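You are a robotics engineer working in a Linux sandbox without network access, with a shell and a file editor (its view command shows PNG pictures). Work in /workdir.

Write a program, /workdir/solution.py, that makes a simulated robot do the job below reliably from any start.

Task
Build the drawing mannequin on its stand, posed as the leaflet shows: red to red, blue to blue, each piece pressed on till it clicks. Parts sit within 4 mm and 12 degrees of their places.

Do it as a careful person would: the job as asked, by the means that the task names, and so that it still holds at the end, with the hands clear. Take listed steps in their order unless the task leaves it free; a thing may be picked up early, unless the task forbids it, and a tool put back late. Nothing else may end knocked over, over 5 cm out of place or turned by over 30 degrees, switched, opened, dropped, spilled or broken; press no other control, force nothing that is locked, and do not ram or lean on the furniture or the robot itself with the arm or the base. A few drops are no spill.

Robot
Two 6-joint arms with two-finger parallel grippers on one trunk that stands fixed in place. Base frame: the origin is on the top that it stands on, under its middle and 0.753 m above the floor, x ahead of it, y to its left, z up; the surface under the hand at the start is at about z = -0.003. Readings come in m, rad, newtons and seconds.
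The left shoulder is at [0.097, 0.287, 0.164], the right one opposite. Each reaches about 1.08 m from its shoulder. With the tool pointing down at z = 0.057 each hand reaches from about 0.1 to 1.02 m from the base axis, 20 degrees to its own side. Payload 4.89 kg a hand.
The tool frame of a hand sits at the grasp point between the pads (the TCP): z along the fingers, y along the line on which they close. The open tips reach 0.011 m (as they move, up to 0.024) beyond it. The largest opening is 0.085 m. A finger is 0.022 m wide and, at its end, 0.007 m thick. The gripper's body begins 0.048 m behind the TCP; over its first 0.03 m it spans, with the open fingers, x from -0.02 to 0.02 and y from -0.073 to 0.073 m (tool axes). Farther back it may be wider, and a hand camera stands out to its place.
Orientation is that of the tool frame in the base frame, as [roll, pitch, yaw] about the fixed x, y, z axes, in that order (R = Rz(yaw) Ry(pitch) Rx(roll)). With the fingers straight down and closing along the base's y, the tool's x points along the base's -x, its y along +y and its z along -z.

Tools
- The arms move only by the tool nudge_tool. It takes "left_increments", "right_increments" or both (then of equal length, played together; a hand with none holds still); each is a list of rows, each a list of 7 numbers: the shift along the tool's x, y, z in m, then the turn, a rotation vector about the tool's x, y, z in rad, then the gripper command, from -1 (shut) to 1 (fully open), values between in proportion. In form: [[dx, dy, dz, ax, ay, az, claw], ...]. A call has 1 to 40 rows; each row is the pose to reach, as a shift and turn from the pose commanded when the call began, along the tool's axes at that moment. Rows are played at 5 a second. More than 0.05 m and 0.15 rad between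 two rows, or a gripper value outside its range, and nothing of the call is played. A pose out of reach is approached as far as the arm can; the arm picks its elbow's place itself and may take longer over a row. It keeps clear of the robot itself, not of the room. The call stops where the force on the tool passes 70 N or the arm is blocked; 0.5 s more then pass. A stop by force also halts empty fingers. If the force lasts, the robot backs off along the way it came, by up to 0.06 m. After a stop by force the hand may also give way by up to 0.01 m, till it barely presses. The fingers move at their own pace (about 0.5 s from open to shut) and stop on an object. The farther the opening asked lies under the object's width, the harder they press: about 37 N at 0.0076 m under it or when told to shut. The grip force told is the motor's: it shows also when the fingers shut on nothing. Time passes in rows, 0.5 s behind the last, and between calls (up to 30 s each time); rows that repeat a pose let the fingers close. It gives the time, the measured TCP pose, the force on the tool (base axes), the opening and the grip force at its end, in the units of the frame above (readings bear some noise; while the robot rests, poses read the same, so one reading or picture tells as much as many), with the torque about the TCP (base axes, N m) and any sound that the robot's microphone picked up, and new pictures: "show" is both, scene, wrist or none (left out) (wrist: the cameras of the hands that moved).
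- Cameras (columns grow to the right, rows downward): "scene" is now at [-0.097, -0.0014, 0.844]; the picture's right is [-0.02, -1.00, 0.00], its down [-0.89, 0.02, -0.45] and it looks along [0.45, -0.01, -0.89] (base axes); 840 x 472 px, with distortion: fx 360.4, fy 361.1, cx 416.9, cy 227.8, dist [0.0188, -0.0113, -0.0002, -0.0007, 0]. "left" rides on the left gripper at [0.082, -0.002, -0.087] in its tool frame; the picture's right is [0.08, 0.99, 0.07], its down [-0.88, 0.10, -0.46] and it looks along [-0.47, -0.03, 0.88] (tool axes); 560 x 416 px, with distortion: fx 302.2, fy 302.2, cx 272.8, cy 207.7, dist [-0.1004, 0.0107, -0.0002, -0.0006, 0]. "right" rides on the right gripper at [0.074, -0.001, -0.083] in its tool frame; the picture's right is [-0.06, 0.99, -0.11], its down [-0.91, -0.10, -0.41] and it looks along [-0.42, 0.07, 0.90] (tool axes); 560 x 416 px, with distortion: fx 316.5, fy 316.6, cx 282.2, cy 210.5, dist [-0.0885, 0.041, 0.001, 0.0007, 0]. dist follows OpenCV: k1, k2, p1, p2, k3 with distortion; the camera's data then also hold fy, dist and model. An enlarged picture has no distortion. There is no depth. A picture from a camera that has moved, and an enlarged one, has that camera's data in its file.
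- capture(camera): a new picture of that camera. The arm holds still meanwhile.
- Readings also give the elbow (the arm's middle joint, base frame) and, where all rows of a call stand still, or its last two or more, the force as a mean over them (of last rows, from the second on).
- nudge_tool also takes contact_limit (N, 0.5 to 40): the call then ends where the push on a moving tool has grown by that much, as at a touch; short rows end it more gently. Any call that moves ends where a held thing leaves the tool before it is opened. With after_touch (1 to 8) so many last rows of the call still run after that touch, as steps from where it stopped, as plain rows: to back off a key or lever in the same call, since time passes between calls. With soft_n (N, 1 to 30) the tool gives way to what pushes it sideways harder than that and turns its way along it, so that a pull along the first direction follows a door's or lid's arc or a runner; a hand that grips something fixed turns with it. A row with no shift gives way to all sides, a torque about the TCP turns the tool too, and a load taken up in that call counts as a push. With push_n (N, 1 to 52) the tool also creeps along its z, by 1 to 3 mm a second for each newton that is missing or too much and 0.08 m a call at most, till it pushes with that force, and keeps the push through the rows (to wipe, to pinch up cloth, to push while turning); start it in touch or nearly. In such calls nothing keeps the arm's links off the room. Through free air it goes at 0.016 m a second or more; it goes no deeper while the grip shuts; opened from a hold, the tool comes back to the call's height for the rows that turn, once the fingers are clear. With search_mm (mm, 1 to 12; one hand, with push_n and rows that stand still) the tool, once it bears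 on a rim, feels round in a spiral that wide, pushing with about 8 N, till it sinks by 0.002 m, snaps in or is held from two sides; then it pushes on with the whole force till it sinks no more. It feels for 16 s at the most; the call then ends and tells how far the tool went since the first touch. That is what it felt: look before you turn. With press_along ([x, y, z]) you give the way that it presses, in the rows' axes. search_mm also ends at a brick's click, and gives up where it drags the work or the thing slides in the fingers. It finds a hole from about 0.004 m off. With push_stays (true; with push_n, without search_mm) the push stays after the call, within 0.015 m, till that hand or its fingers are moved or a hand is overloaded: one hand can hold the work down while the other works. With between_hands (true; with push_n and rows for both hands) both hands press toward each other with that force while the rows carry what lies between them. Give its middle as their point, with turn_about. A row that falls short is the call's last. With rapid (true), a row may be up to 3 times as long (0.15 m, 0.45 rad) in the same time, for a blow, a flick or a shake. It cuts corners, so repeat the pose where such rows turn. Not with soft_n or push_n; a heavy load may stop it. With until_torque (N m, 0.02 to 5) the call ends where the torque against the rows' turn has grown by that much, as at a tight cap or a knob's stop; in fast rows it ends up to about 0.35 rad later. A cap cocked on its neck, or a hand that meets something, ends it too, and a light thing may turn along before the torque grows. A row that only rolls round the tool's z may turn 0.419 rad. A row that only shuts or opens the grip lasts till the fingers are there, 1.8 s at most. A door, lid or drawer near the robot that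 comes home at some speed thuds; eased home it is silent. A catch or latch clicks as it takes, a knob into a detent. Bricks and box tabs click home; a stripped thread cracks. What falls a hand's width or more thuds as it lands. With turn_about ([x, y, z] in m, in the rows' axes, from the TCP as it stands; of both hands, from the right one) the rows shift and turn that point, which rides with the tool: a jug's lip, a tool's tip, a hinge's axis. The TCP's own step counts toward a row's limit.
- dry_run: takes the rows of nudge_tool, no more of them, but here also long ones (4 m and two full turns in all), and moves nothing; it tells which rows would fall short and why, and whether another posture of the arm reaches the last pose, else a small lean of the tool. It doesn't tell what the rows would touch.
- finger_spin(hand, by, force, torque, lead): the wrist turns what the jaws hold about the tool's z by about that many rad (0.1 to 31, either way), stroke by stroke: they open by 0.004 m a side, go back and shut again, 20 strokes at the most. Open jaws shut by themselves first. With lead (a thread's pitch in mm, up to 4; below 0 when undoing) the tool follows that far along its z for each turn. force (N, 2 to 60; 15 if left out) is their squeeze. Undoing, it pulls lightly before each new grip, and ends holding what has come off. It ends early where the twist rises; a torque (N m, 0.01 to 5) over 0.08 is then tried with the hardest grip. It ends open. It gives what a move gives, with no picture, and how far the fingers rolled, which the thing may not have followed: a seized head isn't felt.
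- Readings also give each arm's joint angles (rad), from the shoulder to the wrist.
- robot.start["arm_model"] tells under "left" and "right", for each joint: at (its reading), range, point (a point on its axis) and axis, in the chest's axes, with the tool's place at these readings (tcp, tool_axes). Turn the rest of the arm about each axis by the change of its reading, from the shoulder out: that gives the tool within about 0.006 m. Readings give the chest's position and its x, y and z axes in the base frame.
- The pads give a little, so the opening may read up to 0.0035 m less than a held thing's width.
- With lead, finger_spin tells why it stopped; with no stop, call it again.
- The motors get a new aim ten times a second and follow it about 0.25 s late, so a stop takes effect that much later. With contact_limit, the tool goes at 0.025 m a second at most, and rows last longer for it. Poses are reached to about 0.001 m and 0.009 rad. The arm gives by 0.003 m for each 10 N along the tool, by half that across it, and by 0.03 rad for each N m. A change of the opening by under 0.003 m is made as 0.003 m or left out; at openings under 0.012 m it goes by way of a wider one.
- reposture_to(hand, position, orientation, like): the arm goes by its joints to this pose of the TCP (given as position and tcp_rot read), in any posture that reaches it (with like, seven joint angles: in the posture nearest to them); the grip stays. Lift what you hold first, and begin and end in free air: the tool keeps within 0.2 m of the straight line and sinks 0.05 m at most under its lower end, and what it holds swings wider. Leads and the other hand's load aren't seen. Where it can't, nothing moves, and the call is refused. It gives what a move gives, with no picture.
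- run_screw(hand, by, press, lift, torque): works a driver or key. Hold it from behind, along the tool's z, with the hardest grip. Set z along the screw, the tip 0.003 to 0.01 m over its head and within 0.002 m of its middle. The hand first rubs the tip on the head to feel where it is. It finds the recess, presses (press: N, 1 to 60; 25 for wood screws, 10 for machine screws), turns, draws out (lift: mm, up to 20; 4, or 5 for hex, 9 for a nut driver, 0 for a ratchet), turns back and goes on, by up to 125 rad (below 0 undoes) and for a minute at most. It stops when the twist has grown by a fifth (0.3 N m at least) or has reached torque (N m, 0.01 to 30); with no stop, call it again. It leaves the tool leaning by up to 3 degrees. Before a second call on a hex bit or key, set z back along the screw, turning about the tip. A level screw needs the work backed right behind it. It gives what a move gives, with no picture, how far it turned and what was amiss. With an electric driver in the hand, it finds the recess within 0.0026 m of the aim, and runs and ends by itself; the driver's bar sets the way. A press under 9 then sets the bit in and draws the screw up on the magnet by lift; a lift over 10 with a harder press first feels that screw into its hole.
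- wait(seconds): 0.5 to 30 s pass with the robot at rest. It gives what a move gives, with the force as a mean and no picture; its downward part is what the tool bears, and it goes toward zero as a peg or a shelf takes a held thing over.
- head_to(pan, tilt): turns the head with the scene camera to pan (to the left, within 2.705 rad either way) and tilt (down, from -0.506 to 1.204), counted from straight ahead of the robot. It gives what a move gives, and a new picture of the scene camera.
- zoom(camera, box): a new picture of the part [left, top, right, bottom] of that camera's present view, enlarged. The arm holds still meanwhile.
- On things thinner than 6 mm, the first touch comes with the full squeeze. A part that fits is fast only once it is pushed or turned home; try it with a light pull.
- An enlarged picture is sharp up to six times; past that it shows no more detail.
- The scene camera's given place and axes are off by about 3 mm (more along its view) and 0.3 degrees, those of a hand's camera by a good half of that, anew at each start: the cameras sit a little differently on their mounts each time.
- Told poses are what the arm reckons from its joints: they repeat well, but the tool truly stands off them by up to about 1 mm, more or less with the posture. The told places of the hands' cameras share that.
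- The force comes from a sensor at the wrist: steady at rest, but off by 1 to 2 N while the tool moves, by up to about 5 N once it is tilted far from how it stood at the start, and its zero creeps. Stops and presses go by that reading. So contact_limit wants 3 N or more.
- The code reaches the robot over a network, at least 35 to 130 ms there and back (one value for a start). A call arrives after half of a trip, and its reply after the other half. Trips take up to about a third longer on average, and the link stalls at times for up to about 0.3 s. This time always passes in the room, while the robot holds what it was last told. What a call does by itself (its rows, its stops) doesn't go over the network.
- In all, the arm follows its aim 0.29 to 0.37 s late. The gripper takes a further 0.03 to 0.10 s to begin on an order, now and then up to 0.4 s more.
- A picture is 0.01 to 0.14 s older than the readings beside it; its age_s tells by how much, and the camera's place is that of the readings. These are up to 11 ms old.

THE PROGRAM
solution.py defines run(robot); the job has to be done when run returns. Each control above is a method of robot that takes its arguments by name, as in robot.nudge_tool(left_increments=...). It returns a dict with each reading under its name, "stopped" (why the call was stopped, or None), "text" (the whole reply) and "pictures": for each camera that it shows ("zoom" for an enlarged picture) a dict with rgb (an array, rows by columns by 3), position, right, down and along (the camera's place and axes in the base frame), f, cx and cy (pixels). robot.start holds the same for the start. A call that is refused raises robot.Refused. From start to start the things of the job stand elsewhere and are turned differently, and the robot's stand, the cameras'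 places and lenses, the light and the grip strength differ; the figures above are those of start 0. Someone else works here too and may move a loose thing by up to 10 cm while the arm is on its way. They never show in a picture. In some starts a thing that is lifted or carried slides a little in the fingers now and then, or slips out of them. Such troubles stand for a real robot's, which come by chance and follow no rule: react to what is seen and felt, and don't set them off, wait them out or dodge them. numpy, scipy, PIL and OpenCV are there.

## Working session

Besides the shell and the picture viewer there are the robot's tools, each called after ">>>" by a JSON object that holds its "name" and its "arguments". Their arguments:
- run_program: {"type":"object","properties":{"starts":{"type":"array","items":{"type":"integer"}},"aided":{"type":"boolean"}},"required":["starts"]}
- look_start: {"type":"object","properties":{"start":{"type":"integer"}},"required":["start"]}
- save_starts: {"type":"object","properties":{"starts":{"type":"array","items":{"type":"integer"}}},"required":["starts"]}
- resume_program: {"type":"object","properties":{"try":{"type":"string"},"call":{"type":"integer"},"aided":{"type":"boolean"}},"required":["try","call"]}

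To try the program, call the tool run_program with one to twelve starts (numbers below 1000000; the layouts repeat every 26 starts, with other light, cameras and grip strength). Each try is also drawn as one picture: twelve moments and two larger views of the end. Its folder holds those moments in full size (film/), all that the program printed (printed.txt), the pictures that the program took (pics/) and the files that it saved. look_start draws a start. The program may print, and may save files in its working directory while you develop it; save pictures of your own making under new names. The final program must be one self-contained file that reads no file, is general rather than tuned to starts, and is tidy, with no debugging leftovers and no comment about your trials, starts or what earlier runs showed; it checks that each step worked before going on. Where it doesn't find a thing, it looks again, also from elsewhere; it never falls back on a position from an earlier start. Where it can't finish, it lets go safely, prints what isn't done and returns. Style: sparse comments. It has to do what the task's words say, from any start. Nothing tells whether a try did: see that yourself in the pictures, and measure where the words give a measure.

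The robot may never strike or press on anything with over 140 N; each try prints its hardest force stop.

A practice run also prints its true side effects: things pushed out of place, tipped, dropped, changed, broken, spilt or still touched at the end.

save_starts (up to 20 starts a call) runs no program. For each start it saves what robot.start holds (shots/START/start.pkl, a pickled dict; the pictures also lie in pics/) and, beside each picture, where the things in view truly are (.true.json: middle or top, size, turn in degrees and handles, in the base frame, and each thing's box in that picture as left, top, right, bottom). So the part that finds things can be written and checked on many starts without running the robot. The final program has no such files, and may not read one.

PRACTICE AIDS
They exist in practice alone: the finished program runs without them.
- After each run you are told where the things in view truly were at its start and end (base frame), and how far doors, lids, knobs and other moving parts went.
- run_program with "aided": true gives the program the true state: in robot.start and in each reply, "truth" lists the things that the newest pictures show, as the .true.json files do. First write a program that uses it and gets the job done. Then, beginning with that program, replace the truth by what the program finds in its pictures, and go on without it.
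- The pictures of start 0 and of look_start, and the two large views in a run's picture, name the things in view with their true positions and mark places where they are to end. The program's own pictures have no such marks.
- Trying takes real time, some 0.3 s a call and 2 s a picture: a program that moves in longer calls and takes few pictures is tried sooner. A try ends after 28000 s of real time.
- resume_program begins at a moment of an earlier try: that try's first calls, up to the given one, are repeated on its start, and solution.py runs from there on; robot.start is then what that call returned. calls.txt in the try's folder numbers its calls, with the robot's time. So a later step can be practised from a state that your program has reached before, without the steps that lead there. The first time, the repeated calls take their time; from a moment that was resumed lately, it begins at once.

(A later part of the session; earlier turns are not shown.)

```bash
cd /workdir && cat src/50_plans.py src/60_scout.py
```

```text
# ---------------------------------------------------------------- choosing grasps

LEAN_COST, HANDOVER_COST, MOVE_COST = 0.8, 1.0, 5.5
RELEASE = 5 * MM


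def pinch(points):
    """How the pads would meet points given in a tool frame that lies at the finger tips:
    the middle of the contact, the width and the grip's flaw."""
    inside = np.minimum(PAD_HALF_WIDTH - np.abs(points[:, 0]), -points[:, 2])
    points, inside = points[inside > -1.5 * MM], inside[inside > -1.5 * MM]
    if not (inside > 3 * MM).any():
        return np.zeros(3), 0.0, np.inf
    spots, spreads, slopes = [], [], []
    for side in (1, -1):
        height = side * points[:, 1]
        top = height[inside > 0].max()
        patch = points[(inside > 0) & (height > top - 0.3 * MM)]
        spots.append(patch.mean(0) * [1, 0, 1] + side * top * Y)
        spreads.append(norm(patch.std(0)) / MM)
        slopes.append((height.max() - height[inside > 3 * MM].max()) / MM)
    middle, (dx, width, dz) = np.mean(spots, 0), spots[0] - spots[1]
    if max(slopes) > 0.9 or np.hypot(dx, dz) / MM > 1 + max(spreads) or middle[2] < -0.022 or width > 0.08:
        return middle, width, np.inf
    depth = min(PAD_HALF_WIDTH - abs(middle[0]), -middle[2])
    return middle, width, 2 * max(slopes) ** 2 + 2 / (1 + min(spreads)) + 0.5 * ramp(depth, 6 * MM, 0)


def grip_sites(shape):
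    """Closing directions, each with the points (mm) that the pads may aim at."""
    if shape.round:
        return [(Y, [(0, 0, height) for height in np.arange(4, shape.points[:, 2].max() / MM, 3)])]
    if shape.kind == 'foot':
        return [(Z, lattice([0], (-29, -26, -23, -20), [5.6])), (X, lattice([0], (-4, 0, 4, 8), [3])),
                (Y, lattice([0], [0], np.arange(10, 14, 0.5)))]
    if shape.kind == 'arm':
        return [(Y, lattice((0, 3, 6), [0], (7, 10, 13)))] + [
            (turn(k * X) @ Z, lattice((18, 21, 24, 27), [0], [7.4])) for k in circle(12) / 2]
    levels = (9, 14) if shape.kind == 'hip' else (2, 6, 24, 29)
    return [(Y, lattice((-4, 0, 4), [0], levels)), (X, lattice([0], [0], levels))]


class Grasps:
    """The sound ways to grip a shape, as tool poses in its frame. A family differs in depth alone."""

    def __init__(self, shape):
        self.skin = np.concatenate([lump.skin(1.1 * MM) for lump in shape.lumps])
        rows, family = [], 0
        for closing, aims in grip_sites(shape):
            first = -Z if abs(closing[2]) < 1e-6 else X
            for aim, swing in itertools.product(aims, circle(24)[:13 if shape.round else 24]):
                way = turn(swing * closing) @ first
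                axes = np.c_[np.cross(closing, way), closing, way]
                local = (self.skin - np.multiply(aim, MM)) @ axes
                family += 2
                for depth in np.array([-3, -2, -1, 0, 1.5, 3, 4.5, 6, 8]) * MM:
                    middle, width, flaw = pinch(local - depth * Z)
                    if np.isfinite(flaw):
                        tips = frame(np.multiply(aim, MM) + depth * way, axes)
                        tool = tips @ frame(middle[1] * Y - tip_reach(width) * Z)
                        rows += [(spun(tool, k * np.pi), width, flaw, apply(tips, middle), family + k) for k in (0, 1)]
        self.tools, self.widths, self.flaws, contacts, self.families = (np.array(column) for column in zip(*rows))
        self.boxes = np.array([hand_boxes(width) for width in self.widths])
        self.corners = np.array([apply(tool, box_corners(boxes)) for tool, boxes in zip(self.tools, self.boxes)])
        self.press_costs = self.flaws + press_cost(self.tools, contacts, self.corners)

    def best_of_families(self, costs):
        order = np.argsort(costs, kind='stable')
        order = order[np.isfinite(costs[order])]
        return order[np.sort(np.unique(self.families[order], return_index=True)[1])]


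def press_cost(tools, contacts, hand_corners):
    """How ill grasps suit pressing the part down onto its peg."""
    lean = np.arccos(np.clip(-tools[..., 2, 2], -1, 1))
    lever = np.abs(np.cross(contacts, tools[..., :3, 1])[..., 2])
    lowest = hand_corners[..., :32, 2].min(-1)
    fits = (lowest > 0.7 * MM) & (lever < 0.012) & (lean < 1.7) & (np.abs(tools[..., 2, 1]) < 0.25)
    cost = LEAN_COST * ramp(lean, 0.1, 0.9) + 0.1 * lean + lever / 0.008 + contacts[..., 2] / 0.08
    return np.where(fits, cost + ramp(lowest, 2.5 * MM, 0.7 * MM), np.inf)


class Planner:
    """Chooses how a part is picked up, passed to the other hand and brought to its place."""

    def __init__(self, rig, room):
        self.rig, self.room = rig, room
        self.known = {}

    def grasps(self, part):
        if part.kind not in self.known:
            self.known[part.kind] = Grasps(part.shape)
        return self.known[part.kind]

    def arm_costs(self, hand, tools, opening, lift=0.05):
        """How ill the arm reaches working poses, with their ways back and up."""
        raised = tools.copy()
        raised[:, 2, 3] += lift
        q, room = joint_angles(hand, np.r_[tools, backed(tools, 0.06), raised])
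        q, room = q.reshape(3, -1, 6), room.reshape(3, -1).min(0)
        costs, fine = np.full(len(tools), np.inf), room > 0.03
        if fine.any():
            gaps = self.rig.clearance(hand, q[:, fine].reshape(-1, 6), False, opening).reshape(3, -1).min(0)
            costs[fine] = np.where(gaps > 0.003, ramp(gaps, 0.025, 0.003) + 0.5 * ramp(room[fine], 0.35, 0), np.inf)
        return costs

    def seating(self, part, hand, tool, width):
        """The cost of the best way to set a part on its place with this grasp, and the part's pose there."""
        place = self.room.place(part)
        poses = np.array([spun(place, by) for by in (circle(24) if part.shape.round else [0])])
        tools = poses @ tool
        costs = self.arm_costs(hand, tools, width + 0.01)
        costs += 0.3 * (1 - tools[:, 1, 2] * MIRROR[hand][1]) + 0.1 * (1 + tools[:, 0, 0])
        points, boxes = self.room.obstacles(place[:3, 3], [part]), hand_boxes(min(width + RELEASE, FULL_OPENING))
        best = np.inf, None
        for k in np.argsort(costs):
            if costs[k] >= best[0]:
                break
            local = apply(inverse(tools[k]), points)
            above = points[:, 2] > place[2, 3] + 1 * MM
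            above &= norm((points[:, None] - part.pegs_below())[..., :2]).min(1) > 4 * MM
            gap = min(box_gap(local[above], boxes), box_gap(local[above] + 0.02 * Z, boxes),
                      box_gap(local[~above], boxes[4:]) - 2 * MM,
                      self.room.heights(apply(tools[k], box_corners(boxes))).min() - 8 * MM)
            cost = costs[k] + 1.5 * ramp(gap, 6 * MM, 0.7 * MM) ** 2
            if gap > 0.7 * MM and cost < best[0]:
                best = cost, poses[k]
        return best

    def seating_as_held(self, part, hand, hold):
        tool, width = inverse(hold), self.rig.opening(hand)
        tips = tool @ frame(tip_reach(width) * Z)
        middle, _, flaw = pinch(apply(inverse(tips), self.grasps(part).skin))
        press = min(flaw, 4) + press_cost(tool, apply(tips, middle), apply(tool, box_corners(hand_boxes(width))))
        cost, pose = self.seating(part, hand, tool, width) if np.isfinite(press) else (np.inf, None)
        return press + cost, pose

    def pressing(self, part, hand):
        """The cost of pressing a part that sits on its peg with the shut finger tips, and the tool's pose."""
        top = part.shape.points[norm(part.shape.points[:, :2]) < 3.5 * MM, 2].max()
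        tools = [frame((top + tip_reach(0)) * Z, turn(by * Z) @ turn(np.pi * X)) for by in circle(1 if part.shape.round else 8)]
        (cost, pose), tool = min(((self.seating(part, hand, tool, 0.0), tool) for tool in tools), key=lambda item: item[0][0])
        return cost, None if pose is None else pose @ tool

    def takers(self, part, hand):
        """Grasps with which a hand could take a part over and seat it: tools, numbers and costs."""
        grasps, rows = self.grasps(part), []
        for k in grasps.best_of_families(grasps.press_costs)[:48]:
            cost = grasps.press_costs[k] + self.seating(part, hand, grasps.tools[k], grasps.widths[k])[0]
            rows += [(spun(np.eye(4), by) @ grasps.tools[k], k, cost)
                     for by in (circle(4) if part.shape.round else [0]) if np.isfinite(cost)]
        return [np.array(column) for column in zip(*rows)]

    def handovers(self, part, tool, width, takers):
        """The costs of passing a part from this grasp to each of the takers."""
        tools, numbers, costs = takers
        opened = np.array([hand_boxes(min(w + 0.008, FULL_OPENING)) for w in self.grasps(part).widths[numbers]])
        gaps = hand_gaps(hand_boxes(min(width + RELEASE, FULL_OPENING)), inverse(tool) @ tools, opened)
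        return np.where(gaps > 2 * MM, HANDOVER_COST + costs + 1.5 * ramp(gaps, 8 * MM, 2 * MM) ** 2, np.inf)

    def meetings(self, giver, relative, width):
        """Tool poses for the giving hand at which the other can reach the relative pose, the best first."""
        rig, taker = self.rig, OTHER[giver]
        down, across = unit(Z + relative[:3, 2]), unit(Z - relative[:3, 2])
        level = np.c_[-Z, Y, X] @ np.c_[down, across, np.cross(down, across)].T
        turns = [turn((yaw + np.pi * (giver == 'left')) * Z) @ turn(roll * X) @ turn(pitch * Y) @ level
                 for yaw, roll, pitch in lattice((-0.8, -0.4, 0, 0.4, 0.8), (-0.5, 0, 0.5), (-1.2, -0.6, 0, 0.5))]
        spots = lattice((-0.1, 0, 0.1), (-0.2, -0.1, 0, 0.1, 0.2), (0.09, 0.16, 0.34)) + self.room.board[:3, 3]
        tools = np.array([frame(spot, axes) for spot in spots for axes in turns])
        rooms = [joint_angles(hand, poses)[1] for hand, poses in ((giver, tools), (taker, tools @ relative))]
        costs = 3 * tools[:, 2, 3] + sum(ramp(room, 0.5, 0) for room in rooms) + 0.3 * (tools[:, 2, :3] @ down)
        order = np.argsort(costs)
        order = order[np.minimum(*rooms)[order] > 0.1]
        for batch in np.array_split(order, max(len(order) // 60, 1)):
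            poses, gaps = {giver: tools[batch], taker: tools[batch] @ relative}, []
            for far in (0, 0.07):
                q = {hand: joint_angles(hand, backed(poses[hand], far)) for hand in HANDS}
                gaps += [np.where(q[hand][1] > 0.05, rig.clearance(hand, q[hand][0], False), -1) for hand in HANDS]
                (a, a_radii), (b, b_radii) = (rig.balls(hand, q[hand][0], width) for hand in HANDS)
                arm = slice(HAND_BALLS.start + 2)
                gaps += [ball_gaps(a[:, arm], a_radii[arm], b, b_radii), ball_gaps(b[:, arm], b_radii[arm], a, a_radii)]
            yield from tools[batch][np.min(gaps, 0) > 0.02]

    def picks(self, part, pose, hand):
        """Free grasps of a part that lies at this pose: (cost, number, part's pose, opening)."""
        grasps, room, found = self.grasps(part), self.room, []
        poses = [pose]
        if part.shape.round:
            level = spun(pose, np.arctan2(pose[2, 1], pose[2, 0]))
            poses = [spun(level, by) for by in circle(12 if abs(pose[2, 2]) > 0.9 else 2)]
        sunk = np.clip(room.heights(apply(pose, part.shape.skin)).min(), -1.5 * MM, 6 * MM)
        points = room.obstacles(pose[:3, 3], [part])
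        for pose in poses:
            tools = pose @ grasps.tools
            fine = (tools[:, 2, 2] < -0.45) & (np.abs(tools[:, 2, 1]) < 0.45)
            heights = np.full(len(tools), -1.0)
            heights[fine] = room.heights(apply(pose, grasps.corners[fine]), 1 * MM).min(1) - sunk
            costs = grasps.flaws + ramp(heights, 2.2 * MM, 0.7 * MM) + 0.5 * (1 + tools[:, 2, 2])
            costs = np.where(heights > 0.7 * MM, costs + 2 * np.abs(tools[:, 2, 1]), np.inf)
            numbers = np.union1d(grasps.best_of_families(costs), grasps.best_of_families(costs + grasps.press_costs))
            if not len(numbers):
                continue
            costs[numbers] += self.arm_costs(hand, tools[numbers], np.median(grasps.widths[numbers]) + 0.005)
            for k in numbers[np.isfinite(costs[numbers])]:
                local, width = apply(inverse(tools[k]), points), grasps.widths[k]
                local = local[(local[:, 2] < 0.03) & ((np.abs(local[:, 0]) < 0.026) | (local[:, 2] < -0.068))]
                shut = box_gap(local, grasps.boxes[k])
                for spare in (0.012, 0.008, 0.005):
                    opening = min(width + spare, FULL_OPENING)
                    gap = min(shut, box_gap(local, hand_boxes(opening)))
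                    if gap > min(2.5 * MM, shut - 0.1 * MM):
                        break
                if gap > 0.7 * MM:
                    tight = ramp(gap, 3 * MM, 0.7 * MM) + 0.6 * ramp(opening - width, 0.012, 0.004)
                    found.append((costs[k] + tight, k, pose, opening))
        return sorted(found, key=lambda pick: pick[0])

    def plans(self, part, pose, hands=HANDS):
        """Ways to take a part up, with what follows counted in, the best first: (cost, hand, tool, width, opening)."""
        grasps, rig, queue, order = self.grasps(part), self.rig, [], itertools.count()
        takers = functools.lru_cache(None)(lambda hand: self.takers(part, hand))
        seating = functools.lru_cache(None)(lambda hand, k: self.seating(part, hand, grasps.tools[k], grasps.widths[k]))
        for hand in hands:
            for pick in self.picks(part, pose, hand):
                for way, more in (('seat', grasps.press_costs[pick[1]]), ('move', MOVE_COST),
                                  ('pass', HANDOVER_COST + grasps.press_costs.min())):
                    heapq.heappush(queue, (pick[0] + more, next(order), way, hand, pick))
        while queue and np.isfinite(queue[0][0]):
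            total, _, way, hand, pick = heapq.heappop(queue)
            cost, k, lying, opening = pick
            tool, width = grasps.tools[k], grasps.widths[k]
            if way == 'seat':
                heapq.heappush(queue, (total + seating(hand, k)[0], next(order), 'ready', hand, pick))
            elif way == 'pass' and takers(OTHER[hand]):
                total = cost + self.handovers(part, tool, width, takers(OTHER[hand])).min()
                heapq.heappush(queue, (total, next(order), 'ready', hand, pick))
            elif way != 'pass':
                q = joint_angles(hand, [lying @ tool, backed(lying @ tool, 0.06)])[0]
                if len(rig.rests_clear_of(OTHER[hand], *rig.balls(hand, q, opening), 0.015)):
                    yield total, hand, lying @ tool, width, opening

    def layings(self, part, hand, hold, spots, cramps):
        """Poses in which a held part can be laid on one of the spots, those first that suit what follows."""
        shape, tool, width = part.shape, inverse(hold), self.rig.opening(hand)
        ups = np.concatenate([resting_ups(part.kind) @ turn(by * Z) for by in circle(72 if shape.round else 1)])
        fingers = apply(tool, box_corners(hand_boxes(width + RELEASE)))
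        lows = (shape.points @ ups.T).min(0)
        spare = (fingers @ ups.T).min(0) - lows
        k = (np.minimum(spare, 0) - 2 * MM * ups @ tool[:3, 2]).argmax()
        lying = frame(axes=turn_onto(ups[k], Z))
        lying[:3, 3] = -apply(lying, shape.centre) * [1, 1, 0] - (lows[k] + min(spare[k], 0)) * Z
        poses = np.reshape([spun(frame(spot), by) @ lying for spot in spots for by in circle(8)], (-1, 4, 4))
        costs = np.repeat(cramps, 8) + self.arm_costs(hand, poses @ tool, width) + 0.4 * self.rig.random.random(len(poses))
        best = [k for k in np.argsort(costs)[:8] if np.isfinite(costs[k])]
        return poses[sorted(best, key=lambda k: costs[k] + next(self.plans(part, poses[k]), [99])[0])]


# ---------------------------------------------------------------- looking round

def adjust(shots, pose):
    """From (hand number, view, matches) of the stand: its pose, by what factor it is larger than its shape,
    and how each hand's camera sits and magnifies, against what is told of it."""
    def small(values):
        return frame(values[:3], turn(values[3:6]))

    def unpack(values):
        values = values * spreads
        return pose @ small(values), 1 + values[6], values[7:27].reshape(2, 10), values[27:].reshape(-1, 3)

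    def misses(values):
        stand, size, cameras, shifts = unpack(values)
        rows = [values]
        for (k, view, (points, pixels, normals)), shift in zip(shots, shifts):
            seen = view.project(apply(stand, points * size) + cameras[k, 7:] + shift, view.told @ small(cameras[k]))
            seen = view.centre + (seen - view.centre) * (1 + cameras[k, 6]) / view.stretch
            rows.append(np.arcsinh(((seen - pixels) * normals).sum(1)))
        return np.concatenate(rows)

    camera = [2.5 * MM] * 3 + [0.006] * 3 + [0.007] + [0.6 * MM] * 3
    spreads = np.array([0.02] * 3 + [0.002, 0.002, 0.1, 0.04] + 2 * camera + [0.25 * MM] * 3 * len(shots))
    stand, size, cameras, _ = unpack(least_squares(misses, 0 * spreads, max_nfev=60).x)
    return stand, size, [(small(camera), 1 + camera[6]) for camera in cameras]


class Scout:
    """Looks for the things of the job and measures where they are."""

    def __init__(self, rig, room):
        self.rig, self.room = rig, room

    def look_from(self, hand, tools, costs, alone=False):
        for k in np.argsort(costs)[:6]:
            try:
                return self.rig.travel(hand, tools[k], alone=alone)
            except NoWay:
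                continue
        raise NoWay(f'the {hand} camera gets no view')

    def look_anew(self, hand, point, distances, elevations, earlier):
        """Takes a hand's camera to where it sees a point otherwise than the earlier views did."""
        tools, eyes, costs = self.rig.viewpoints(hand, point, distances, elevations)
        sameness = np.zeros(len(tools))
        for view in earlier:
            sameness = np.maximum(sameness, ramp(norm(unit(eyes - point) - unit(view.eye - point)), 0.85, 0))
        self.look_from(hand, tools, costs + 5 * sameness + 9 * ramp(tools[:, 2, 3] - self.room.table, 0.08, 0.06))

    # ---- at the outset

    def find_stand(self):
        rig, room, stand = self.rig, self.room, self.room.stand
        for _ in range(4):
            view = rig.turn_head(-0.1, 1.1)
            stand.pose = find_pads(view)
            if stand.pose is not None:
                find_furniture(view, room)
                rig.cast['scene'] = colour_cast(view, room)
                close = rig.zoom('scene', stand.centre, 0.09)
                stand.pose = refind(stand.shape, stand.pose, close, tilt=0.003).pose
                return view, close
            for hand, aside in zip(HANDS, (0.02, -0.08)):
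                rig.line(hand, shifted(rig.aim[hand], (0, aside, 0.05)))
        raise Trouble('the stand is not to be seen')

    def calibrate(self):
        """Measures the stand, the kit's size and the hands' cameras from views all round."""
        rig, room, stand, views = self.rig, self.room, self.room.stand, {hand: [] for hand in HANDS}
        for hand in HANDS:
            for k, distance in enumerate((0.26, 0.19, 0.32, 0.19, 0.3, 0.2, 0.22)):
                aim = stand.centre + 0.7 * (distance - 0.18) * heading(2.4 * k) * (k > 0)
                self.look_anew(hand, aim, [distance], (35, 50, 70), views[hand])
                view = rig.zoom(hand, stand.centre, 0.075)
                rig.cast[hand] = view.cast = colour_cast(view, room) if k == 0 else view.cast
                views[hand].append(view)
        for slack in (0.012, 0.002):
            shots = []
            for k, hand in enumerate(HANDS):
                for view in views[hand]:
                    view.correct(rig.correction[hand], rig.stretch[hand])
                    guess = refind(stand.shape, stand.pose, view, shift=slack, tilt=0.01)
                    if guess.support > 0.5:
                        shots.append((k, view, guess.edges[0].matches()))
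            if min(np.bincount([shot[0] for shot in shots] + [0, 1])) < 4:
                raise Trouble('the stand cannot be measured')
            stand.pose, size, cameras = adjust(shots, stand.pose)
            room.resize(room.scale * size)
            for hand, camera in zip(HANDS, cameras):
                rig.correction[hand], rig.stretch[hand] = camera

    def set_up(self):
        rig, room, stand = self.rig, self.room, self.room.stand
        wide, close = self.find_stand()
        self.calibrate()
        seen = refind(stand.shape, stand.pose, close, tilt=0.003)
        rig.correction['scene'] = frame((stand.centre - seen.centre) @ close.pose[:3, :3])
        wide.correct(rig.correction['scene'], 1.0)
        find_furniture(wide, room)
        self.search(room.parts[1:], thorough=False)

    # ---- loose parts

    def open_table(self, view):
        built = [(part.shape.lumps, part.pose) for part in self.room.parts if part.built]
        return cv2.erode(open_mask(view, [([self.room.leaflet], np.eye(4)), *built]), disc(3))

    def study(self, view):
        """Notes where a view shows loose parts. Gives those parts and the pins beside them."""
        room, seen = self.room, []
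        found, rest = sightings(view, self.open_table(view), [part for part in room.parts if not part.built], room)
        for score, part, pose in found:
            stays = part.pose is not None and norm(apply(pose, part.shape.centre) - part.centre) < 0.015
            if score > min(part.sure, 0.7 if stays else SURE):
                part.pose, part.sure = pose, score
                seen.append(part)
        pins = [place for _, place, reach, areas in blobs(view, rest, room, 2.5 * MM)
                if areas[0] > 7 and reach < 6 * MM and room.off_board(place) < -3 * MM]
        return seen, np.reshape(pins, (-1, 3))

    def sweep(self, name, done):
        """Enlarges and studies what a camera shows on the table, the unexpected first. Gives its whole view."""
        wide, studied = self.rig.capture(name), []
        spots = [place for _, place, _, areas in blobs(wide, self.open_table(wide), self.room, 6 * MM) if areas[0] > 60]
        for spot in sorted(spots, key=lambda spot: max([0] + [part.sure for part in self.room.near(spot, -5 * MM)])):
            if done():
                break
            if not any(view.shows(view.project(spot), 0.04 * view.pixels_per_metre(spot)) for view in studied):
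                studied.append(self.rig.zoom(name, spot, 0.08))
                self.study(studied[-1])
        return wide

    def uncover(self, hand, spots):
        """Rests an arm where it hides the fewest of the spots from the head."""
        rig = self.rig
        rests = rig.rests(hand)
        centres, radii = rig.balls(hand, rests)
        hides = np.array([in_the_way(rig.camera('scene')[:3, 3], spots, row, radii).mean() for row in centres])
        hides += rig.clearance(hand, rests) < rig.MARGIN
        self.look_from(hand, tool_poses(hand, rests), hides + 0.03 * np.arange(len(rests)) / len(rests), alone=True)

    def search(self, parts, thorough=True):
        """Looks for parts with the head's camera and then, where that cannot see, with those of the hands."""
        rig, room = self.rig, self.room
        unseen = lattice(np.arange(-0.04, 0.7, 0.03), np.arange(-0.75, 0.65, 0.03), [room.table + 0.015])
        unseen = unseen[room.on_table(unseen) & (room.side_gaps(unseen[:, None], np.zeros(1)) > 0.01)]

        def done():
            return all(part.sure > 0.8 for part in parts)

        for count in range(24 if thorough else 2):
            name = 'scene' if count < 3 else HANDS[count % 2]
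            try:
                if name == 'scene':
                    for hand in HANDS:
                        self.uncover(hand, unseen)
                else:
                    crowd = (norm(unseen[:, None] - unseen) < 0.1).sum(1) * rig.random.uniform(0.3, 1, len(unseen))
                    self.look_anew(name, unseen[crowd.argmax()], (0.25, 0.33), (45, 60, 80), [])
            except NoWay:
                pass
            wide = self.sweep(name, done)
            aslant = unit(wide.eye - unseen)[:, 2] < 0.5
            unseen = unseen[(margins(wide, self.open_table(wide), unseen) < 0.02) | aslant]
            if done() or not len(unseen):
                break

    def measure(self, part, hand):
        """Looks at a loose part from two sides and gives the views."""
        rig, room, views = self.rig, self.room, []
        room.pins = np.zeros((0, 3))
        missed = []
        while len(views) < 2:
            self.look_anew(hand, part.centre, (0.18, 0.24), (40, 55, 70), views + missed)
            view = rig.zoom(hand, part.centre, part.shape.radius + 0.04)
            before = part.centre
            seen, pins = self.study(view)
            room.pins = np.r_[room.pins, pins]
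            if part in seen and norm(part.centre - before) < 0.012:
                views.append(view)
                continue
            missed.append(view)
            if len(missed) == 2:
                part.sure *= part in seen
                raise Trouble(f'the {part.name} is not where it was')
        if part.shape.round and not part.colour:
            self.find_axis(part, views)
        self.refine(part, views)
        return views

    def find_axis(self, part, views):
        """Tells which way a plain, turned part points, which its outline hardly shows."""
        axes, rated = [part.pose[:3, 2], -part.pose[:3, 2]], []
        middle = apply(part.pose, part.shape.pegs[0] / 2) if len(part.shape.pegs) else part.centre
        if part.kind == 'waist':
            axes = [Z] + [heading(*angles) for angles in lattice(circle(10), (-0.7, 0, 0.6))]
        for axis in axes:
            guess = Guess(part.shape, turned(part.pose, turn_onto(part.pose[:3, 2], axis), middle))
            fit([guess], views, 3 * MM)
            rated.append((np.mean([likeness(guess, view) for view in views]) + 0.03 * (guess.pose[2, 2] > 0.99), guess.pose))
        part.pose = max(rated, key=lambda item: item[0])[1]

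    def refine(self, part, views):
        """Fits a loose part and its neighbours to views, as the last of them shows them."""
        near = [part] + [other for other in self.room.near(part.centre, 0.035, [part]) if not other.built]
        guesses = [Guess(other.shape, other.pose, 3 * MM) for other in near]
        fit(guesses, views, 1.5 * MM, np.r_[np.full(len(views) - 1, 0.4 * MM), 0.05 * MM],
            self.room.bodies(part.centre, 0.1, near))
        if guesses[0].support < 0.45 or guesses[0].edges[-1].support().mean() < 0.4:
            raise Trouble(f'the {part.name} does not lie as it did')
        for other, guess in zip(near, guesses):
            if guess.support > 0.45:
                other.pose = guess.pose

    def free_spots(self, radius):
        """Places on the board round the stand with room for a part, and how cramped each is."""
        room = self.room
        view = self.rig.zoom('scene', room.stand.centre, 0.17)
        spots = apply(room.board, lattice(np.arange(-0.3, 0.3, 0.015), np.arange(-0.11, 0.11, 0.015), [0]))
        bare = self.open_table(view) * (cv2.blur(view.tint_map.sum(-1), (3, 3)) < 0.5)
        gaps = margins(view, bare, spots) - radius
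        crowds = np.min([norm(spots - part.centre) - part.shape.radius for part in room.near(spots[0], 9)], 0)
        keep = (gaps > 0) & (crowds > radius + 0.01)
        return spots[keep], (2 * ramp(gaps, 0.02, 0) + 2 * ramp(crowds, 0.1, 0))[keep]

    # ---- the figure

    def follow_figure(self, views, slack):
        """Fits the stand with all that is on it to views, and tells whether they show it."""
        room = self.room
        guess = Guess(room.whole(), room.stand.pose, np.array([4, 4, 1]) * MM, 0.002, 0.05)
        loose = [(part.shape.lumps, part.pose) for part in room.near(room.stand.centre, 0.3) if not part.built]
        fit([guess], views, 2.5 * MM, slack, loose)
        if guess.support > 0.5:
            room.move_figure(guess.pose)
        return guess.support > 0.5

    def watch(self, observer, things, point, holder_q, earlier=()):
        """Takes the free hand's camera to where it adds most to earlier views of (shape, pose) things."""
        rig, holder = self.rig, OTHER[observer]
        tools, eyes, efforts = rig.viewpoints(observer, point, (0.17, 0.22, 0.3), (2, 15, 28, 42), holder_q)
        tool = tool_poses(holder, holder_q[0])[0]
        screens = self.room.bodies(point, 0.08) + [(things[0][0].lumps, things[0][1])]

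        def insights(view):
            return np.array([insight(shape, pose, view, point, [body for body in screens if body[0] is not shape.lumps])
                             for shape, pose in things])

        belief = block_diag(np.eye(3) / (1.5 * MM) ** 2 + np.outer(tool[:3, 1], tool[:3, 1]) / MM ** 2, np.eye(3) / 0.04 ** 2)
        belief = belief + sum(insights(view) for view in earlier)
        order = np.argsort(efforts + 6 * norm(eyes - point))
        order = order[np.unique(unit(eyes[order] - point).round(2), axis=0, return_index=True)[1]]
        costs = 0.1 * efforts[order] + 2 * norm(eyes[order] - point)
        for n, k in enumerate(order):
            view = rig.lenses[observer].imagined(rig.camera(observer, tools[k]), [rig.hand_body(holder, tool)])
            costs[n] += np.log(np.diag(np.linalg.inv(belief + insights(view)).sum(0)) @ [1, 1, 0.5, 1e-4, 1e-4, 0])
        self.look_from(observer, tools[order], costs, alone=True)
```

```bash
cd /workdir && cat src/30_body.py src/35_room.py src/40_rig.py
```

```text
# ---------------------------------------------------------------- the robot's body

SHOULDER = np.array([0.06, -0.42, 0.164])
UPPER_ARM, LOWER_ARM, WRIST_SIDE, WRIST_AHEAD, HAND_LENGTH = 0.425, 0.392, 0.134, 0.1, 0.242
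MIRROR = {'right': np.array([1.0, 1, 1]), 'left': np.array([1.0, -1, 1])}
JOINT_LOW = np.array([-1.6, -1.5, 0.25, -1.05, 0.35, -2.95])
JOINT_HIGH = np.array([2.2, 1.85, 2.72, 4.65, 2.79, 2.95])
FULL_OPENING = 0.085
PAD_HALF_WIDTH = 0.011


def skeleton(q):
    """Joint places and axes of a right arm for rows of joint angles."""
    q = np.atleast_2d(q).T[..., None]
    out = np.cos(q[0]) * X + np.sin(q[0]) * Y
    side = np.cos(q[0]) * Y - np.sin(q[0]) * X
    elbow = SHOULDER + UPPER_ARM * (np.sin(q[1]) * out + np.cos(q[1]) * Z)
    wrist = elbow + LOWER_ARM * (np.sin(q[1] + q[2]) * out + np.cos(q[1] + q[2]) * Z)
    pitch = q[1] + q[2] - q[3]
    ahead = np.cos(pitch) * out - np.sin(pitch) * Z
    up = np.sin(pitch) * out + np.cos(pitch) * Z
    across = np.sin(q[4]) * side + np.cos(q[4]) * up
    z = np.cos(q[4]) * side - np.sin(q[4]) * up
    x = np.sin(q[5]) * across - np.cos(q[5]) * ahead
    y = np.cos(q[5]) * across + np.sin(q[5]) * ahead
    tcp = wrist + WRIST_SIDE * side + WRIST_AHEAD * ahead + HAND_LENGTH * z
    return side, elbow, wrist, ahead, tcp, np.stack([x, y, z], -1)


def tool_poses(hand, q):
    tcp, axes = skeleton(q)[4:]
    poses = np.tile(np.eye(4), (len(tcp), 1, 1))
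    poses[:, :3, :3] = axes * np.outer(MIRROR[hand], MIRROR[hand])
    poses[:, :3, 3] = tcp * MIRROR[hand]
    return poses


def joint_angles(hand, poses):
    """Joint angles for tool poses, and by how much they stay inside the joints' ranges."""
    poses = np.reshape(poses, (-1, 4, 4))
    axes = poses[:, :3, :3] * np.outer(MIRROR[hand], MIRROR[hand])
    x, y, z = axes.transpose(2, 0, 1)
    centre = poses[:, :3, 3] * MIRROR[hand] - HAND_LENGTH * z - SHOULDER
    sine = WRIST_SIDE / norm(centre[:, :2])
    q0 = np.arctan2(centre[:, 1], centre[:, 0]) - np.arcsin(np.minimum(sine, 1))
    out = np.c_[np.cos(q0), np.sin(q0), 0 * q0]
    side = np.cross(Z, out)
    q4 = np.arccos(np.clip((z * side).sum(1), -1, 1))
    pitch = np.arctan2(-(z * out).sum(1), -z[:, 2])
    ahead = np.cos(pitch)[:, None] * out - np.sin(pitch)[:, None] * Z
    q5 = np.arctan2((y * ahead).sum(1), -(x * ahead).sum(1))
    wrist = centre - WRIST_AHEAD * ahead
    reach, rise = (wrist * out).sum(1), wrist[:, 2]
    cosine = (reach ** 2 + rise ** 2 - UPPER_ARM ** 2 - LOWER_ARM ** 2) / (2 * UPPER_ARM * LOWER_ARM)
    q2 = np.arccos(np.clip(cosine, -1, 1))
    q1 = np.arctan2(reach, rise) - np.arctan2(LOWER_ARM * np.sin(q2), UPPER_ARM + LOWER_ARM * np.cos(q2))
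    q = np.c_[q0, q1, q2, q1 + q2 - pitch, q4, q5]
    room = np.minimum(q - JOINT_LOW, JOINT_HIGH - q).min(1)
    return q, np.minimum(room, 0.8 - sine)


def tip_reach(opening):
    """How far the finger tips stand beyond the TCP."""
    return np.sqrt(0.0575 ** 2 - (opening / 2 - 0.0055) ** 2) - 0.033


def hand_boxes(opening):
    """The gripper as boxes (low and high corner) in the tool frame; the pads come first."""
    half, tip = opening / 2 / MM, tip_reach(opening) / MM
    knuckle = min(half + 60, 76)
    finger = [((-11, half, tip - 38), (11, half + 7.5, tip)),
              ((-8, half + 7, tip - 38), (8, half + 13.5, tip - 6)),
              ((-14, half + 1, tip - 54), (14, half + 20, tip - 37)),
              ((-14, half + 1, tip - 62), (14, half + 37, tip - 44)),
              ((-20, half / 2, tip - 78), (20, min(half + 46, 76), tip - 60))]
    boxes = []
    for (x0, y0, z0), (x1, y1, z1) in finger:
        boxes += [((x0, y0, z0), (x1, y1, z1)), ((x0, -y1, z0), (x1, -y0, z1))]
    boxes += [((-20, -knuckle, -98), (20, knuckle, -48)), ((-38, -42, -150), (38, 42, -94)),
              ((-58, -17, -123), (-33, 17, -81)), ((35, -8, -128), (75, 8, -100)),
              ((58, -20, -124), (108, 20, -74))]
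    return np.array(boxes) * MM


@functools.lru_cache(None)
def hand_lumps(opening):
    return [Lump(corners(*box)) for box in hand_boxes(opening)[:-2]]


def hand_balls(opening):
    half, tip = opening / 2 / MM, tip_reach(opening) / MM
    balls = [(0, 0, z, 46) for z in (-272, -232, -192, -152, -115)]
    balls += [(0, 0, -72, 34), (-45, 0, -102, 28), (83, 0, -100, 28), (52, 0, -116, 16)]
    for sign in (-1, 1):
        balls += [(0, sign * (half + 4), tip - 9, 14), (0, sign * (half + 6), tip - 28, 16),
                  (0, sign * (half + 17), tip - 53, 24), (0, sign * min(half + 38, 56), -70, 29)]
    return np.array(balls) * MM


def arm_balls(hand, q, in_tool):
    """Centres and radii of balls that cover the arm's links and those given in the tool frame."""
    side, elbow, wrist, ahead, tcp, axes = skeleton(q)
    shoulder = SHOULDER + 0 * side
    links = [(shoulder + 0.06 * side, shoulder + 0.163 * side, 4, 0.069),
             (shoulder + 0.138 * side, elbow + 0.138 * side, 10, 0.056),
             (elbow + 0.16 * side, elbow + 0.01 * side, 4, 0.07),
             (elbow + 0.007 * side, wrist + 0.007 * side, 10, 0.048),
             (wrist - 0.015 * side, wrist + 0.1 * side, 4, 0.048),
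             (wrist + WRIST_SIDE * side - 0.03 * ahead, wrist + WRIST_SIDE * side + 0.06 * ahead, 3, 0.047)]
    centres = [np.linspace(a, b, count, axis=1) for a, b, count, _ in links]
    centres.append(tcp[:, None] + in_tool[:, :3] @ axes.transpose(0, 2, 1))
    radii = [np.full(count, radius) for _, _, count, radius in links] + [in_tool[:, 3]]
    return np.concatenate(centres, 1) * MIRROR[hand], np.concatenate(radii)


UPPER_BALLS, LOWER_BALLS, WRIST_BALLS, HAND_BALLS = slice(0, 14), slice(18, 29), slice(28, None), slice(38, None)
FIXED_BALLS = np.array([(0.06, y, z, 0.078) for y in (-0.42, 0.42) for z in (0.02, 0.07, 0.12, 0.18)]
                       + [(0, 0, 0.005, 0.058), (0, 0, 0.045, 0.056), (0, 0, 0.09, 0.045), (-0.05, 0, 0.1, 0.045)]
                       + [(x, y, 0.088, 0.024) for x in (0.035, 0.06) for y in (-0.012, 0.012)]
                       + [(0, 0, z, 0.032) for z in np.arange(0.13, 0.5, 0.035)]
                       + [(-0.05, 0, z, 0.08) for z in (0.55, 0.65, 0.75, 0.85)])


def ball_gaps(centres, radii, others, other_radii):
    """The least gap for each row of balls to a set of balls, or to each row of other balls."""
    square = (centres ** 2).sum(-1)[..., None] + (others ** 2).sum(-1)[..., None, :]
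    square -= 2 * centres @ np.swapaxes(others, -1, -2)
    return (np.sqrt(np.maximum(square, 0)) - radii[:, None] - other_radii).min((1, 2))


def box_gap(points, boxes):
    if not len(points):
        return np.inf
    over = np.maximum(boxes[:, None, 0] - points, points - boxes[:, None, 1])
    return (norm(np.maximum(over, 0)) + np.minimum(over.max(-1), 0)).min()


def box_corners(boxes):
    return boxes[:, corners((0, 0, 0), (1, 1, 1)).astype(int), [0, 1, 2]].reshape(-1, 3)


def hand_gaps(boxes, poses, other_boxes):
    """The gaps between a gripper and others at the given poses in its frame."""
    own, theirs = np.broadcast_to(np.eye(3), (len(poses), 3, 3)), poses[:, :3, :3].transpose(0, 2, 1)
    ways = np.concatenate([own, theirs, unit(np.cross(own[:, :, None], theirs[:, None]) + 1e-6).reshape(-1, 9, 3)], 1)
    in_theirs = ways @ poses[:, :3, :3]
    centres = in_theirs @ other_boxes.mean(2).transpose(0, 2, 1) + ways @ poses[:, :3, 3:]
    halves = np.abs(in_theirs) @ np.ptp(other_boxes, axis=2).transpose(0, 2, 1) / 2
    gaps = np.abs((ways @ boxes.mean(1).T)[..., None] - centres[:, :, None]) - halves[:, :, None]
    return (gaps - (np.abs(ways) @ np.ptp(boxes, axis=1).T / 2)[..., None]).max(1).min((1, 2))


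def in_the_way(eye, points, centres, radii):
    """Whether any of the balls stands between the eye and each of the points."""
    ways = np.atleast_2d(points) - eye
    along = np.clip(unit(ways) @ (centres - eye).T, 0, norm(ways)[:, None])
    return (norm(eye + along[..., None] * unit(ways)[:, None] - centres) < radii).any(1)


# ---------------------------------------------------------------- the work place

TABLE_HALF = np.array([0.695, 0.402])


class Part:
    """A piece of the figure, with the (part, peg number) pairs that it goes onto."""

    def __init__(self, kind, colour=None, bases=(), spin=0.0):
        self.kind, self.colour, self.bases, self.spin = kind, colour, bases, spin
        self.name = f'{colour} {kind}' if colour else kind
        self.shape = self.pose = None
        self.built, self.sure = not bases, 0.0

    def pegs_below(self):
        return np.array([apply(base.pose, base.shape.pegs[peg]) for base, peg in self.bases])

    @property
    def centre(self):
        return apply(self.pose, self.shape.centre)


def figure():
    """The stand and the parts in the leaflet's order."""
    sides = ('red', 'blue')
    parts = [Part('stand')]
    parts += [Part('foot', side, [(parts[0], k)]) for k, side in enumerate(sides)]
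    for kind in ('shin', 'thigh'):
        parts += [Part(kind, below.colour, [(below, 0)]) for below in parts[-2:]]
    parts.append(Part('hip', None, [(thigh, 0) for thigh in parts[-2:]]))
    for kind in ('waist', 'chest', 'neck', 'head'):
        parts.append(Part(kind, None, [(parts[-1], 0)]))
    parts += [Part('arm', side, [(parts[-3], 1 + k)], np.pi * (1 - k)) for k, side in enumerate(sides)]
    return parts + [Part('forearm', below.colour, [(below, 0)]) for below in parts[-2:]]


class Room:
    """The parts and whatever else the arms have to keep clear of."""

    def __init__(self):
        self.parts = figure()
        self.stand = self.parts[0]
        self.table = 0.0
        self.walls = self.leaflet = self.board = self.board_half = None
        self.pins = np.zeros((0, 3))
        self.resize(0.98)

    def resize(self, scale):
        self.scale = scale
        for part in self.parts:
            part.shape = Shape(part.kind, part.colour, scale)

    def place(self, part):
        return spun(frame(part.pegs_below().mean(0), self.stand.pose[:3, :3]), part.spin)

    def whole(self):
        """The stand's shape with all that is built on it."""
        back = inverse(self.stand.pose)
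        return self.stand.shape.joined([(part.shape, back @ part.pose) for part in self.parts[1:] if part.built])

    def move_figure(self, pose):
        change = pose @ inverse(self.stand.pose)
        for part in self.parts:
            if part.built:
                part.pose = change @ part.pose

    def near(self, point, distance, but=()):
        return [part for part in self.parts if part.pose is not None and part not in but
                and norm(part.centre - point) < distance + part.shape.radius]

    def bodies(self, point, distance, but=()):
        return [(part.shape.lumps, part.pose) for part in self.near(point, distance, but)]

    def off_board(self, points):
        return (np.abs(apply(inverse(self.board), points)[..., :2]) - self.board_half).max(-1)

    def on_table(self, points):
        return (np.abs(points @ self.walls[:, :3].T + self.walls[:, 3] - TABLE_HALF) < TABLE_HALF - 0.01).all(-1)

    def heights(self, points, margin=0.0):
        """How high points are over the board, grown by the margin, or over the table."""
        return points[..., 2] - np.where(self.off_board(points) < margin, self.board[2, 3], self.table)

    def obstacles(self, point, but=()):
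        """Points on what stands near a place."""
        loop = apply(self.board, np.c_[[(1, 1), (1, -1), (-1, -1), (-1, 1)] * self.board_half, np.zeros(4)])
        rim = along_loop(loop, 4 * MM)[0] - 1.0 * MM * Z
        pins = (self.pins[:, None] + lathe([(2, 2.3), (5, 2.3)], sides=6).reshape(-1, 3) * MM).reshape(-1, 3)
        low = np.r_[rim, pins]
        skins = [apply(part.pose, part.shape.skin[::1 if norm(part.centre - point) < 0.07 else 4])
                 for part in self.near(point, 0.2, but)]
        return np.concatenate([low[norm(low - point) < 0.08], *skins])

    def side_gaps(self, centres, radii):
        gaps = np.minimum((centres @ self.walls[:, :3].T + self.walls[:, 3]).min(-1), self.leaflet.distance(centres))
        return np.minimum((gaps - radii).min(1), ball_gaps(centres, radii, FIXED_BALLS[:, :3], FIXED_BALLS[:, 3]))

    def low_gaps(self, centres, radii):
        balls = np.concatenate([np.c_[apply(part.pose, part.shape.balls[:, :3]), part.shape.balls[:, 3]]
                                for part in self.parts if part.pose is not None])
        return np.minimum((centres[..., 2] - radii).min(1) - self.table - 0.015,
                          ball_gaps(centres, radii, balls[:, :3], balls[:, 3]))


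# ---------------------------------------------------------------- moving and looking

class Rig:
    """The robot: its readings, its cameras and moves that keep clear of the room."""

    MARGIN = 0.015
    WEIGHTS = np.array([1.0, 1.0, 0.8, 0.6, 0.6, 0.4])

    def __init__(self, robot, room):
        self.robot, self.room, self.state = robot, room, robot.start
        self.clicks = 0
        self.random = np.random.default_rng(0)
        self.aim = {hand: self.pose(hand) for hand in HANDS}
        self.asked = {hand: min(self.opening(hand), FULL_OPENING) for hand in HANDS}
        self.load = {hand: np.zeros((0, 4)) for hand in HANDS}
        self.lenses = {name: View(picture) for name, picture in robot.start['pictures'].items()}
        for name in {'scene', *HANDS} - set(self.lenses):
            self.lenses[name] = View(robot.capture(camera=name)['pictures'][name])
        self.mount = {hand: inverse(self.pose(hand)) @ self.lenses[hand].told for hand in HANDS}
        self.correction = {name: np.eye(4) for name in self.lenses}
        self.stretch = {name: 1.0 for name in self.lenses}
        self.cast = {name: lens.cast for name, lens in self.lenses.items()}

    def pose(self, hand):
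        axes = Rotation.from_euler('xyz', self.state[hand + '_tcp_rot']).as_matrix()
        return frame(self.state[hand + '_position'], axes)

    def joints(self, hand):
        return np.delete(self.state[hand + '_joint angles'], 2)

    def opening(self, hand):
        return self.state[hand + '_opening']

    def force(self, hand):
        return np.array(self.state[hand + '_force'], float)

    # ---- rows

    def play(self, hand, poses, opening=None, **options):
        """Plays tool poses as the rows of one call and tells why it stopped, if it did."""
        openings = np.broadcast_to(self.asked[hand] if opening is None else opening, len(poses))
        back = inverse(self.aim[hand])
        rows = [[*(back @ pose)[:3, 3], *turn_of((back @ pose)[:3, :3]), np.clip(2 * width / FULL_OPENING - 1, -1, 1)]
                for pose, width in zip(poses, openings)]
        self.state = self.robot.nudge_tool(**{hand + '_increments': np.array(rows).tolist()}, **options)
        self.asked[hand] = float(openings[-1])
        self.clicks += len(re.findall('heard.*(snap|click)', self.state['text']))
        self.aim[hand] = poses[-1]
        if self.state['stopped']:
            self.aim[hand] = self.pose(hand)
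        return self.state['stopped']

    def line(self, hand, goal, speed=0.1, **options):
        """Moves the commanded pose straight to the goal."""
        distance, swing = apart(self.aim[hand], goal)
        count = min(int(max(5 * distance / speed, swing / 0.12)) + 1, 40)
        return self.play(hand, [between(self.aim[hand], goal, (k + 1) / count) for k in range(count)], **options)

    def reach(self, hand, goal, speed=0.1, **options):
        """Moves the measured pose straight to the goal."""
        return self.line(hand, self.aim[hand] @ inverse(self.pose(hand)) @ goal, speed, **options)

    def grip(self, hand, opening):
        self.play(hand, [self.aim[hand]] * 2, opening)

    # ---- clearance

    def balls(self, hand, q=None, opening=None):
        in_tool = np.r_[hand_balls(self.opening(hand)), self.load[hand]] if opening is None else hand_balls(opening)
        return arm_balls(hand, self.joints(hand) if q is None else q, in_tool)

    def clearance(self, hand, q, other=True, opening=None):
        """The least gap round the arm at rows of joint angles. With an opening given, the gripper is at
        work: its gaps to the table and the parts are left to the caller."""
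        centres, radii = self.balls(hand, q, opening)
        outer = slice(UPPER_BALLS.stop - 4, None)
        low = outer if opening is None else slice(outer.start, HAND_BALLS.start + 2)
        gaps = [self.room.side_gaps(centres[:, outer], radii[outer]), self.room.low_gaps(centres[:, low], radii[low])]
        for a, b in ((UPPER_BALLS, WRIST_BALLS), (LOWER_BALLS, HAND_BALLS)):
            gaps.append(ball_gaps(centres[:, a], radii[a], centres[:, b], radii[b]))
        if other:
            gaps.append(ball_gaps(centres, radii, *self.balls(OTHER[hand])) - 0.005)
        return np.min(gaps, 0)

    def steps(self, a, b):
        return np.linspace(a, b, int(norm((b - a) * self.WEIGHTS) / 0.025) + 2)

    def route(self, hand, goal, other=True, tries=250):
        """Joint angles of the corners of a free way to the goal, or None."""
        ends = np.array([self.joints(hand), goal])
        at_ends = self.clearance(hand, ends, other)
        if at_ends[1] < -0.004:
            return None

        def free_part(a, b):
            q = self.steps(a, b)
            wanted = (at_ends - 0.002 + 0.03 * norm((q[:, None] - ends) * self.WEIGHTS)).min(1)
            blocked = self.clearance(hand, q, other) < np.minimum(wanted, self.MARGIN)
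            return (q[max(blocked.argmax() - 2, 0)], False) if blocked.any() else (b, True)

        def grow(tree, target):
            way = min(tree, key=lambda known: norm((known[-1] - target) * self.WEIGHTS))
            end, whole = free_part(way[-1], target)
            tree.append(way + [end])
            return whole

        trees = [[[ends[0]]], [[ends[1]]]]
        if grow(trees[0], goal):
            return list(ends)
        for k in range(tries):
            target = ends[k % 2] + self.random.normal(0, 0.2 + 0.6 * k / tries, 6) / self.WEIGHTS
            grow(trees[k % 2], np.clip(target - [0, 0.1, 0.2, 0.3, 0, 0], JOINT_LOW, JOINT_HIGH))
            if grow(trees[1 - k % 2], trees[k % 2][-1][-1]):
                way = trees[0][-1] + trees[1][-1][-2::-1]
                break
        else:
            return None
        for _ in range(25):
            i, j = sorted(self.random.choice(len(way) - 1, 2, replace=False))
            a, b = (way[k] + self.random.random() * (way[k + 1] - way[k]) for k in (i, j))
            if free_part(a, b)[1]:
                way = way[:i + 1] + [a, b] + way[j + 1:]
        return way

    def dense(self, way):
        return np.concatenate([self.steps(a, b) for a, b in zip(way, way[1:])])

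    def follow(self, hand, way):
        q = self.dense(way)
        poses = tool_poses(hand, q)
        moves = np.array([apart(a, b) for a, b in zip(poses, poses[1:])])
        effort = np.maximum((moves / [0.042, 0.125]).max(1), np.abs(np.diff(q, axis=0)).max(1) / 0.16)
        effort = np.r_[0, np.cumsum(effort + 1e-9)]
        count = int(effort[-1]) + 3
        pace = np.minimum(np.minimum(np.arange(count) + 1, count - np.arange(count)), 3)
        at = np.cumsum(pace) / pace.sum() * effort[-1]
        rows = list(tool_poses(hand, np.stack([np.interp(at, effort, column) for column in q.T], 1)))
        self.aim[hand] = self.pose(hand)
        while rows:
            count = next((k for k, row in enumerate(rows[:40]) if apart(self.aim[hand], row)[1] > 2.6), 40)
            stopped = self.play(hand, rows[:count])
            if stopped:
                raise Trouble(f'the {hand} arm {stopped}')
            rows = rows[count:]
        distance, swing = apart(self.pose(hand), poses[-1])
        if distance > 0.012 or swing > 0.06:
            self.aim[hand] = self.pose(hand)
            raise Trouble(f'the {hand} arm fell short')

    def rests(self, hand):
        """Free postures for an idle arm, the nearest first."""
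        q = np.array([(swing, lean, bend, lean + bend - pitch, np.pi / 2, self.joints(hand)[5])
                      for swing in np.arange(-1.5, 2.0, 0.25) for pitch in (0, -0.9)
                      for lean, bend in ((0.15, 1.4), (-0.1, 1.65), (-0.3, 1.75), (-0.1, 1.2), (0, 0.7), (-0.2, 0.7))])
        q = q[self.clearance(hand, q, other=False) > self.MARGIN]
        return q[np.argsort(norm((q - self.joints(hand)) * self.WEIGHTS))]

    def rests_clear_of(self, hand, centres, radii, gap):
        rests = self.rests(hand)
        own, own_radii = self.balls(hand, rests)
        for row in centres:
            keep = ball_gaps(own, own_radii, row, radii) > gap
            rests, own = rests[keep], own[keep]
        return rests

    def make_way(self, hand, q):
        """Takes the other arm away from where this one will be at the given joint angles."""
        idle = OTHER[hand]
        centres, radii = self.balls(hand, q)
        for gap in (0.05, 0.03, 0.012):
            if ball_gaps(centres, radii, *self.balls(idle)).min() > min(gap, 0.03):
                return True
            for rest in self.rests_clear_of(idle, centres[::-1], radii, gap)[:3]:
                way = self.route(idle, rest, tries=100)
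                if way:
                    self.follow(idle, way)
                    return True
        return False

    def travel(self, hand, goal, then=(), alone=False):
        """Takes the tool to a pose by a free way. Unless it has to go alone, the other arm makes room,
        also for the poses that follow."""
        q, room = joint_angles(hand, [goal, *then])
        if room.min() < 0:
            raise NoWay('a pose is out of reach')
        if self.clearance(hand, q[0], other=alone)[0] < -0.004:
            raise NoWay('a pose is not free')
        near = ball_gaps(*self.balls(hand, q), *self.balls(OTHER[hand])).min() < 0.025
        way = self.route(hand, q[0]) if alone else None if near else self.route(hand, q[0], tries=40)
        if way is None and not alone:
            way = self.route(hand, q[0], other=False)
            if way and not self.make_way(hand, np.r_[self.dense(way)[::3], q]):
                self.make_way(hand, q)
            way = way and self.route(hand, q[0])
        if way is None:
            raise NoWay(f'no free way for the {hand} arm')
        self.follow(hand, way)

    def first_free(self, hand, tool, way, least, other=False):
        """The first pose along a straight way from the tool's at which the arm can set out freely."""
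        poses = [shifted(tool, way * distance) for distance in least + 0.01 * np.arange(12)]
        q, room = joint_angles(hand, poses)
        gaps = np.where(np.minimum.accumulate(room) > 0, self.clearance(hand, q, other), -1)
        return poses[np.minimum(gaps, self.MARGIN).argmax()]

    # ---- cameras

    def camera(self, name, tool=None):
        if name == 'scene':
            return self.lenses[name].told @ self.correction[name]
        return (self.pose(name) if tool is None else tool) @ self.mount[name] @ self.correction[name]

    def hand_body(self, hand, tool=None):
        return hand_lumps(round(self.opening(hand), 3)), self.pose(hand) if tool is None else tool

    def view_of(self, name, picture):
        view = View(picture, self.correction[name], self.stretch[name], self.cast[name])
        view.hands = [self.hand_body(hand) for hand in HANDS]
        for hand in HANDS:
            centres, radii = self.balls(hand)
            view.arms = np.r_[view.arms, np.c_[centres[0], radii][:HAND_BALLS.start + 9 * (hand != name)]]
        return view

    def turn_head(self, pan, tilt):
        self.state = self.robot.head_to(pan=float(pan), tilt=float(tilt))
        self.lenses['scene'] = View(self.state['pictures']['scene'])
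        return self.view_of('scene', self.state['pictures']['scene'])

    def capture(self, name):
        return self.view_of(name, self.robot.capture(camera=name)['pictures'][name])

    def zoom(self, name, point, radius):
        """An enlarged picture of a ball round the point."""
        lens, camera = self.lenses[name], self.camera(name)
        ring = point + radius * np.r_[camera[:3, :2].T, -camera[:3, :2].T]
        pixels = lens.project(ring, camera)
        size = lens.size * np.clip((np.ptp(pixels, axis=0) / lens.size).max(), 1 / 6, 0.95)
        corner = np.clip(pixels.mean(0) - size / 2, 0, lens.size - size)
        box = [int(v) for v in (*corner, *(corner + size))]
        return self.view_of(name, self.robot.zoom(camera=name, box=box)['pictures']['zoom'])

    def looking(self, hand, point, distance, azimuth, elevation, roll=0.0):
        """The tool pose that has a point in the middle of the hand's picture, seen from that direction."""
        along = -heading(azimuth, elevation)
        right = heading(azimuth - np.pi / 2)
        axes = np.c_[right, np.cross(along, right), along] @ turn(roll * Z) @ turn(-0.1 * X)
        return frame(point - distance * along, axes) @ inverse(self.mount[hand])

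    def viewpoints(self, hand, point, distances, elevations, other_q=None):
        """Free tool poses from which the hand's camera sees a point, with their eyes and how far they are
        to go. The other arm counts only at the joint angles given for it."""
        tools = np.array([self.looking(hand, point, *values) for values in
                          lattice(distances, circle(24), np.radians(elevations), (0, -0.9, 0.9, np.pi))])
        q, room = joint_angles(hand, tools)
        tools, q = tools[room > 0.05], q[room > 0.05]
        gaps = self.clearance(hand, q, other=False)
        screens = FIXED_BALLS[:, :3], FIXED_BALLS[:, 3]
        if other_q is not None:
            centres, radii = self.balls(OTHER[hand], other_q)
            for row in centres:
                gaps = np.minimum(gaps, ball_gaps(*self.balls(hand, q), row, radii) - 0.01)
            screens = np.r_[screens[0], centres[0, :HAND_BALLS.start]], np.r_[screens[1], radii[:HAND_BALLS.start]]
        eyes = (tools @ self.mount[hand])[:, :3, 3]
        keep = (gaps > self.MARGIN) & ~in_the_way(point, eyes, *screens) & ~self.room.leaflet.crossed(point, eyes, 0)
        return tools[keep], eyes[keep], norm((q[keep] - self.joints(hand)) * self.WEIGHTS)
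```

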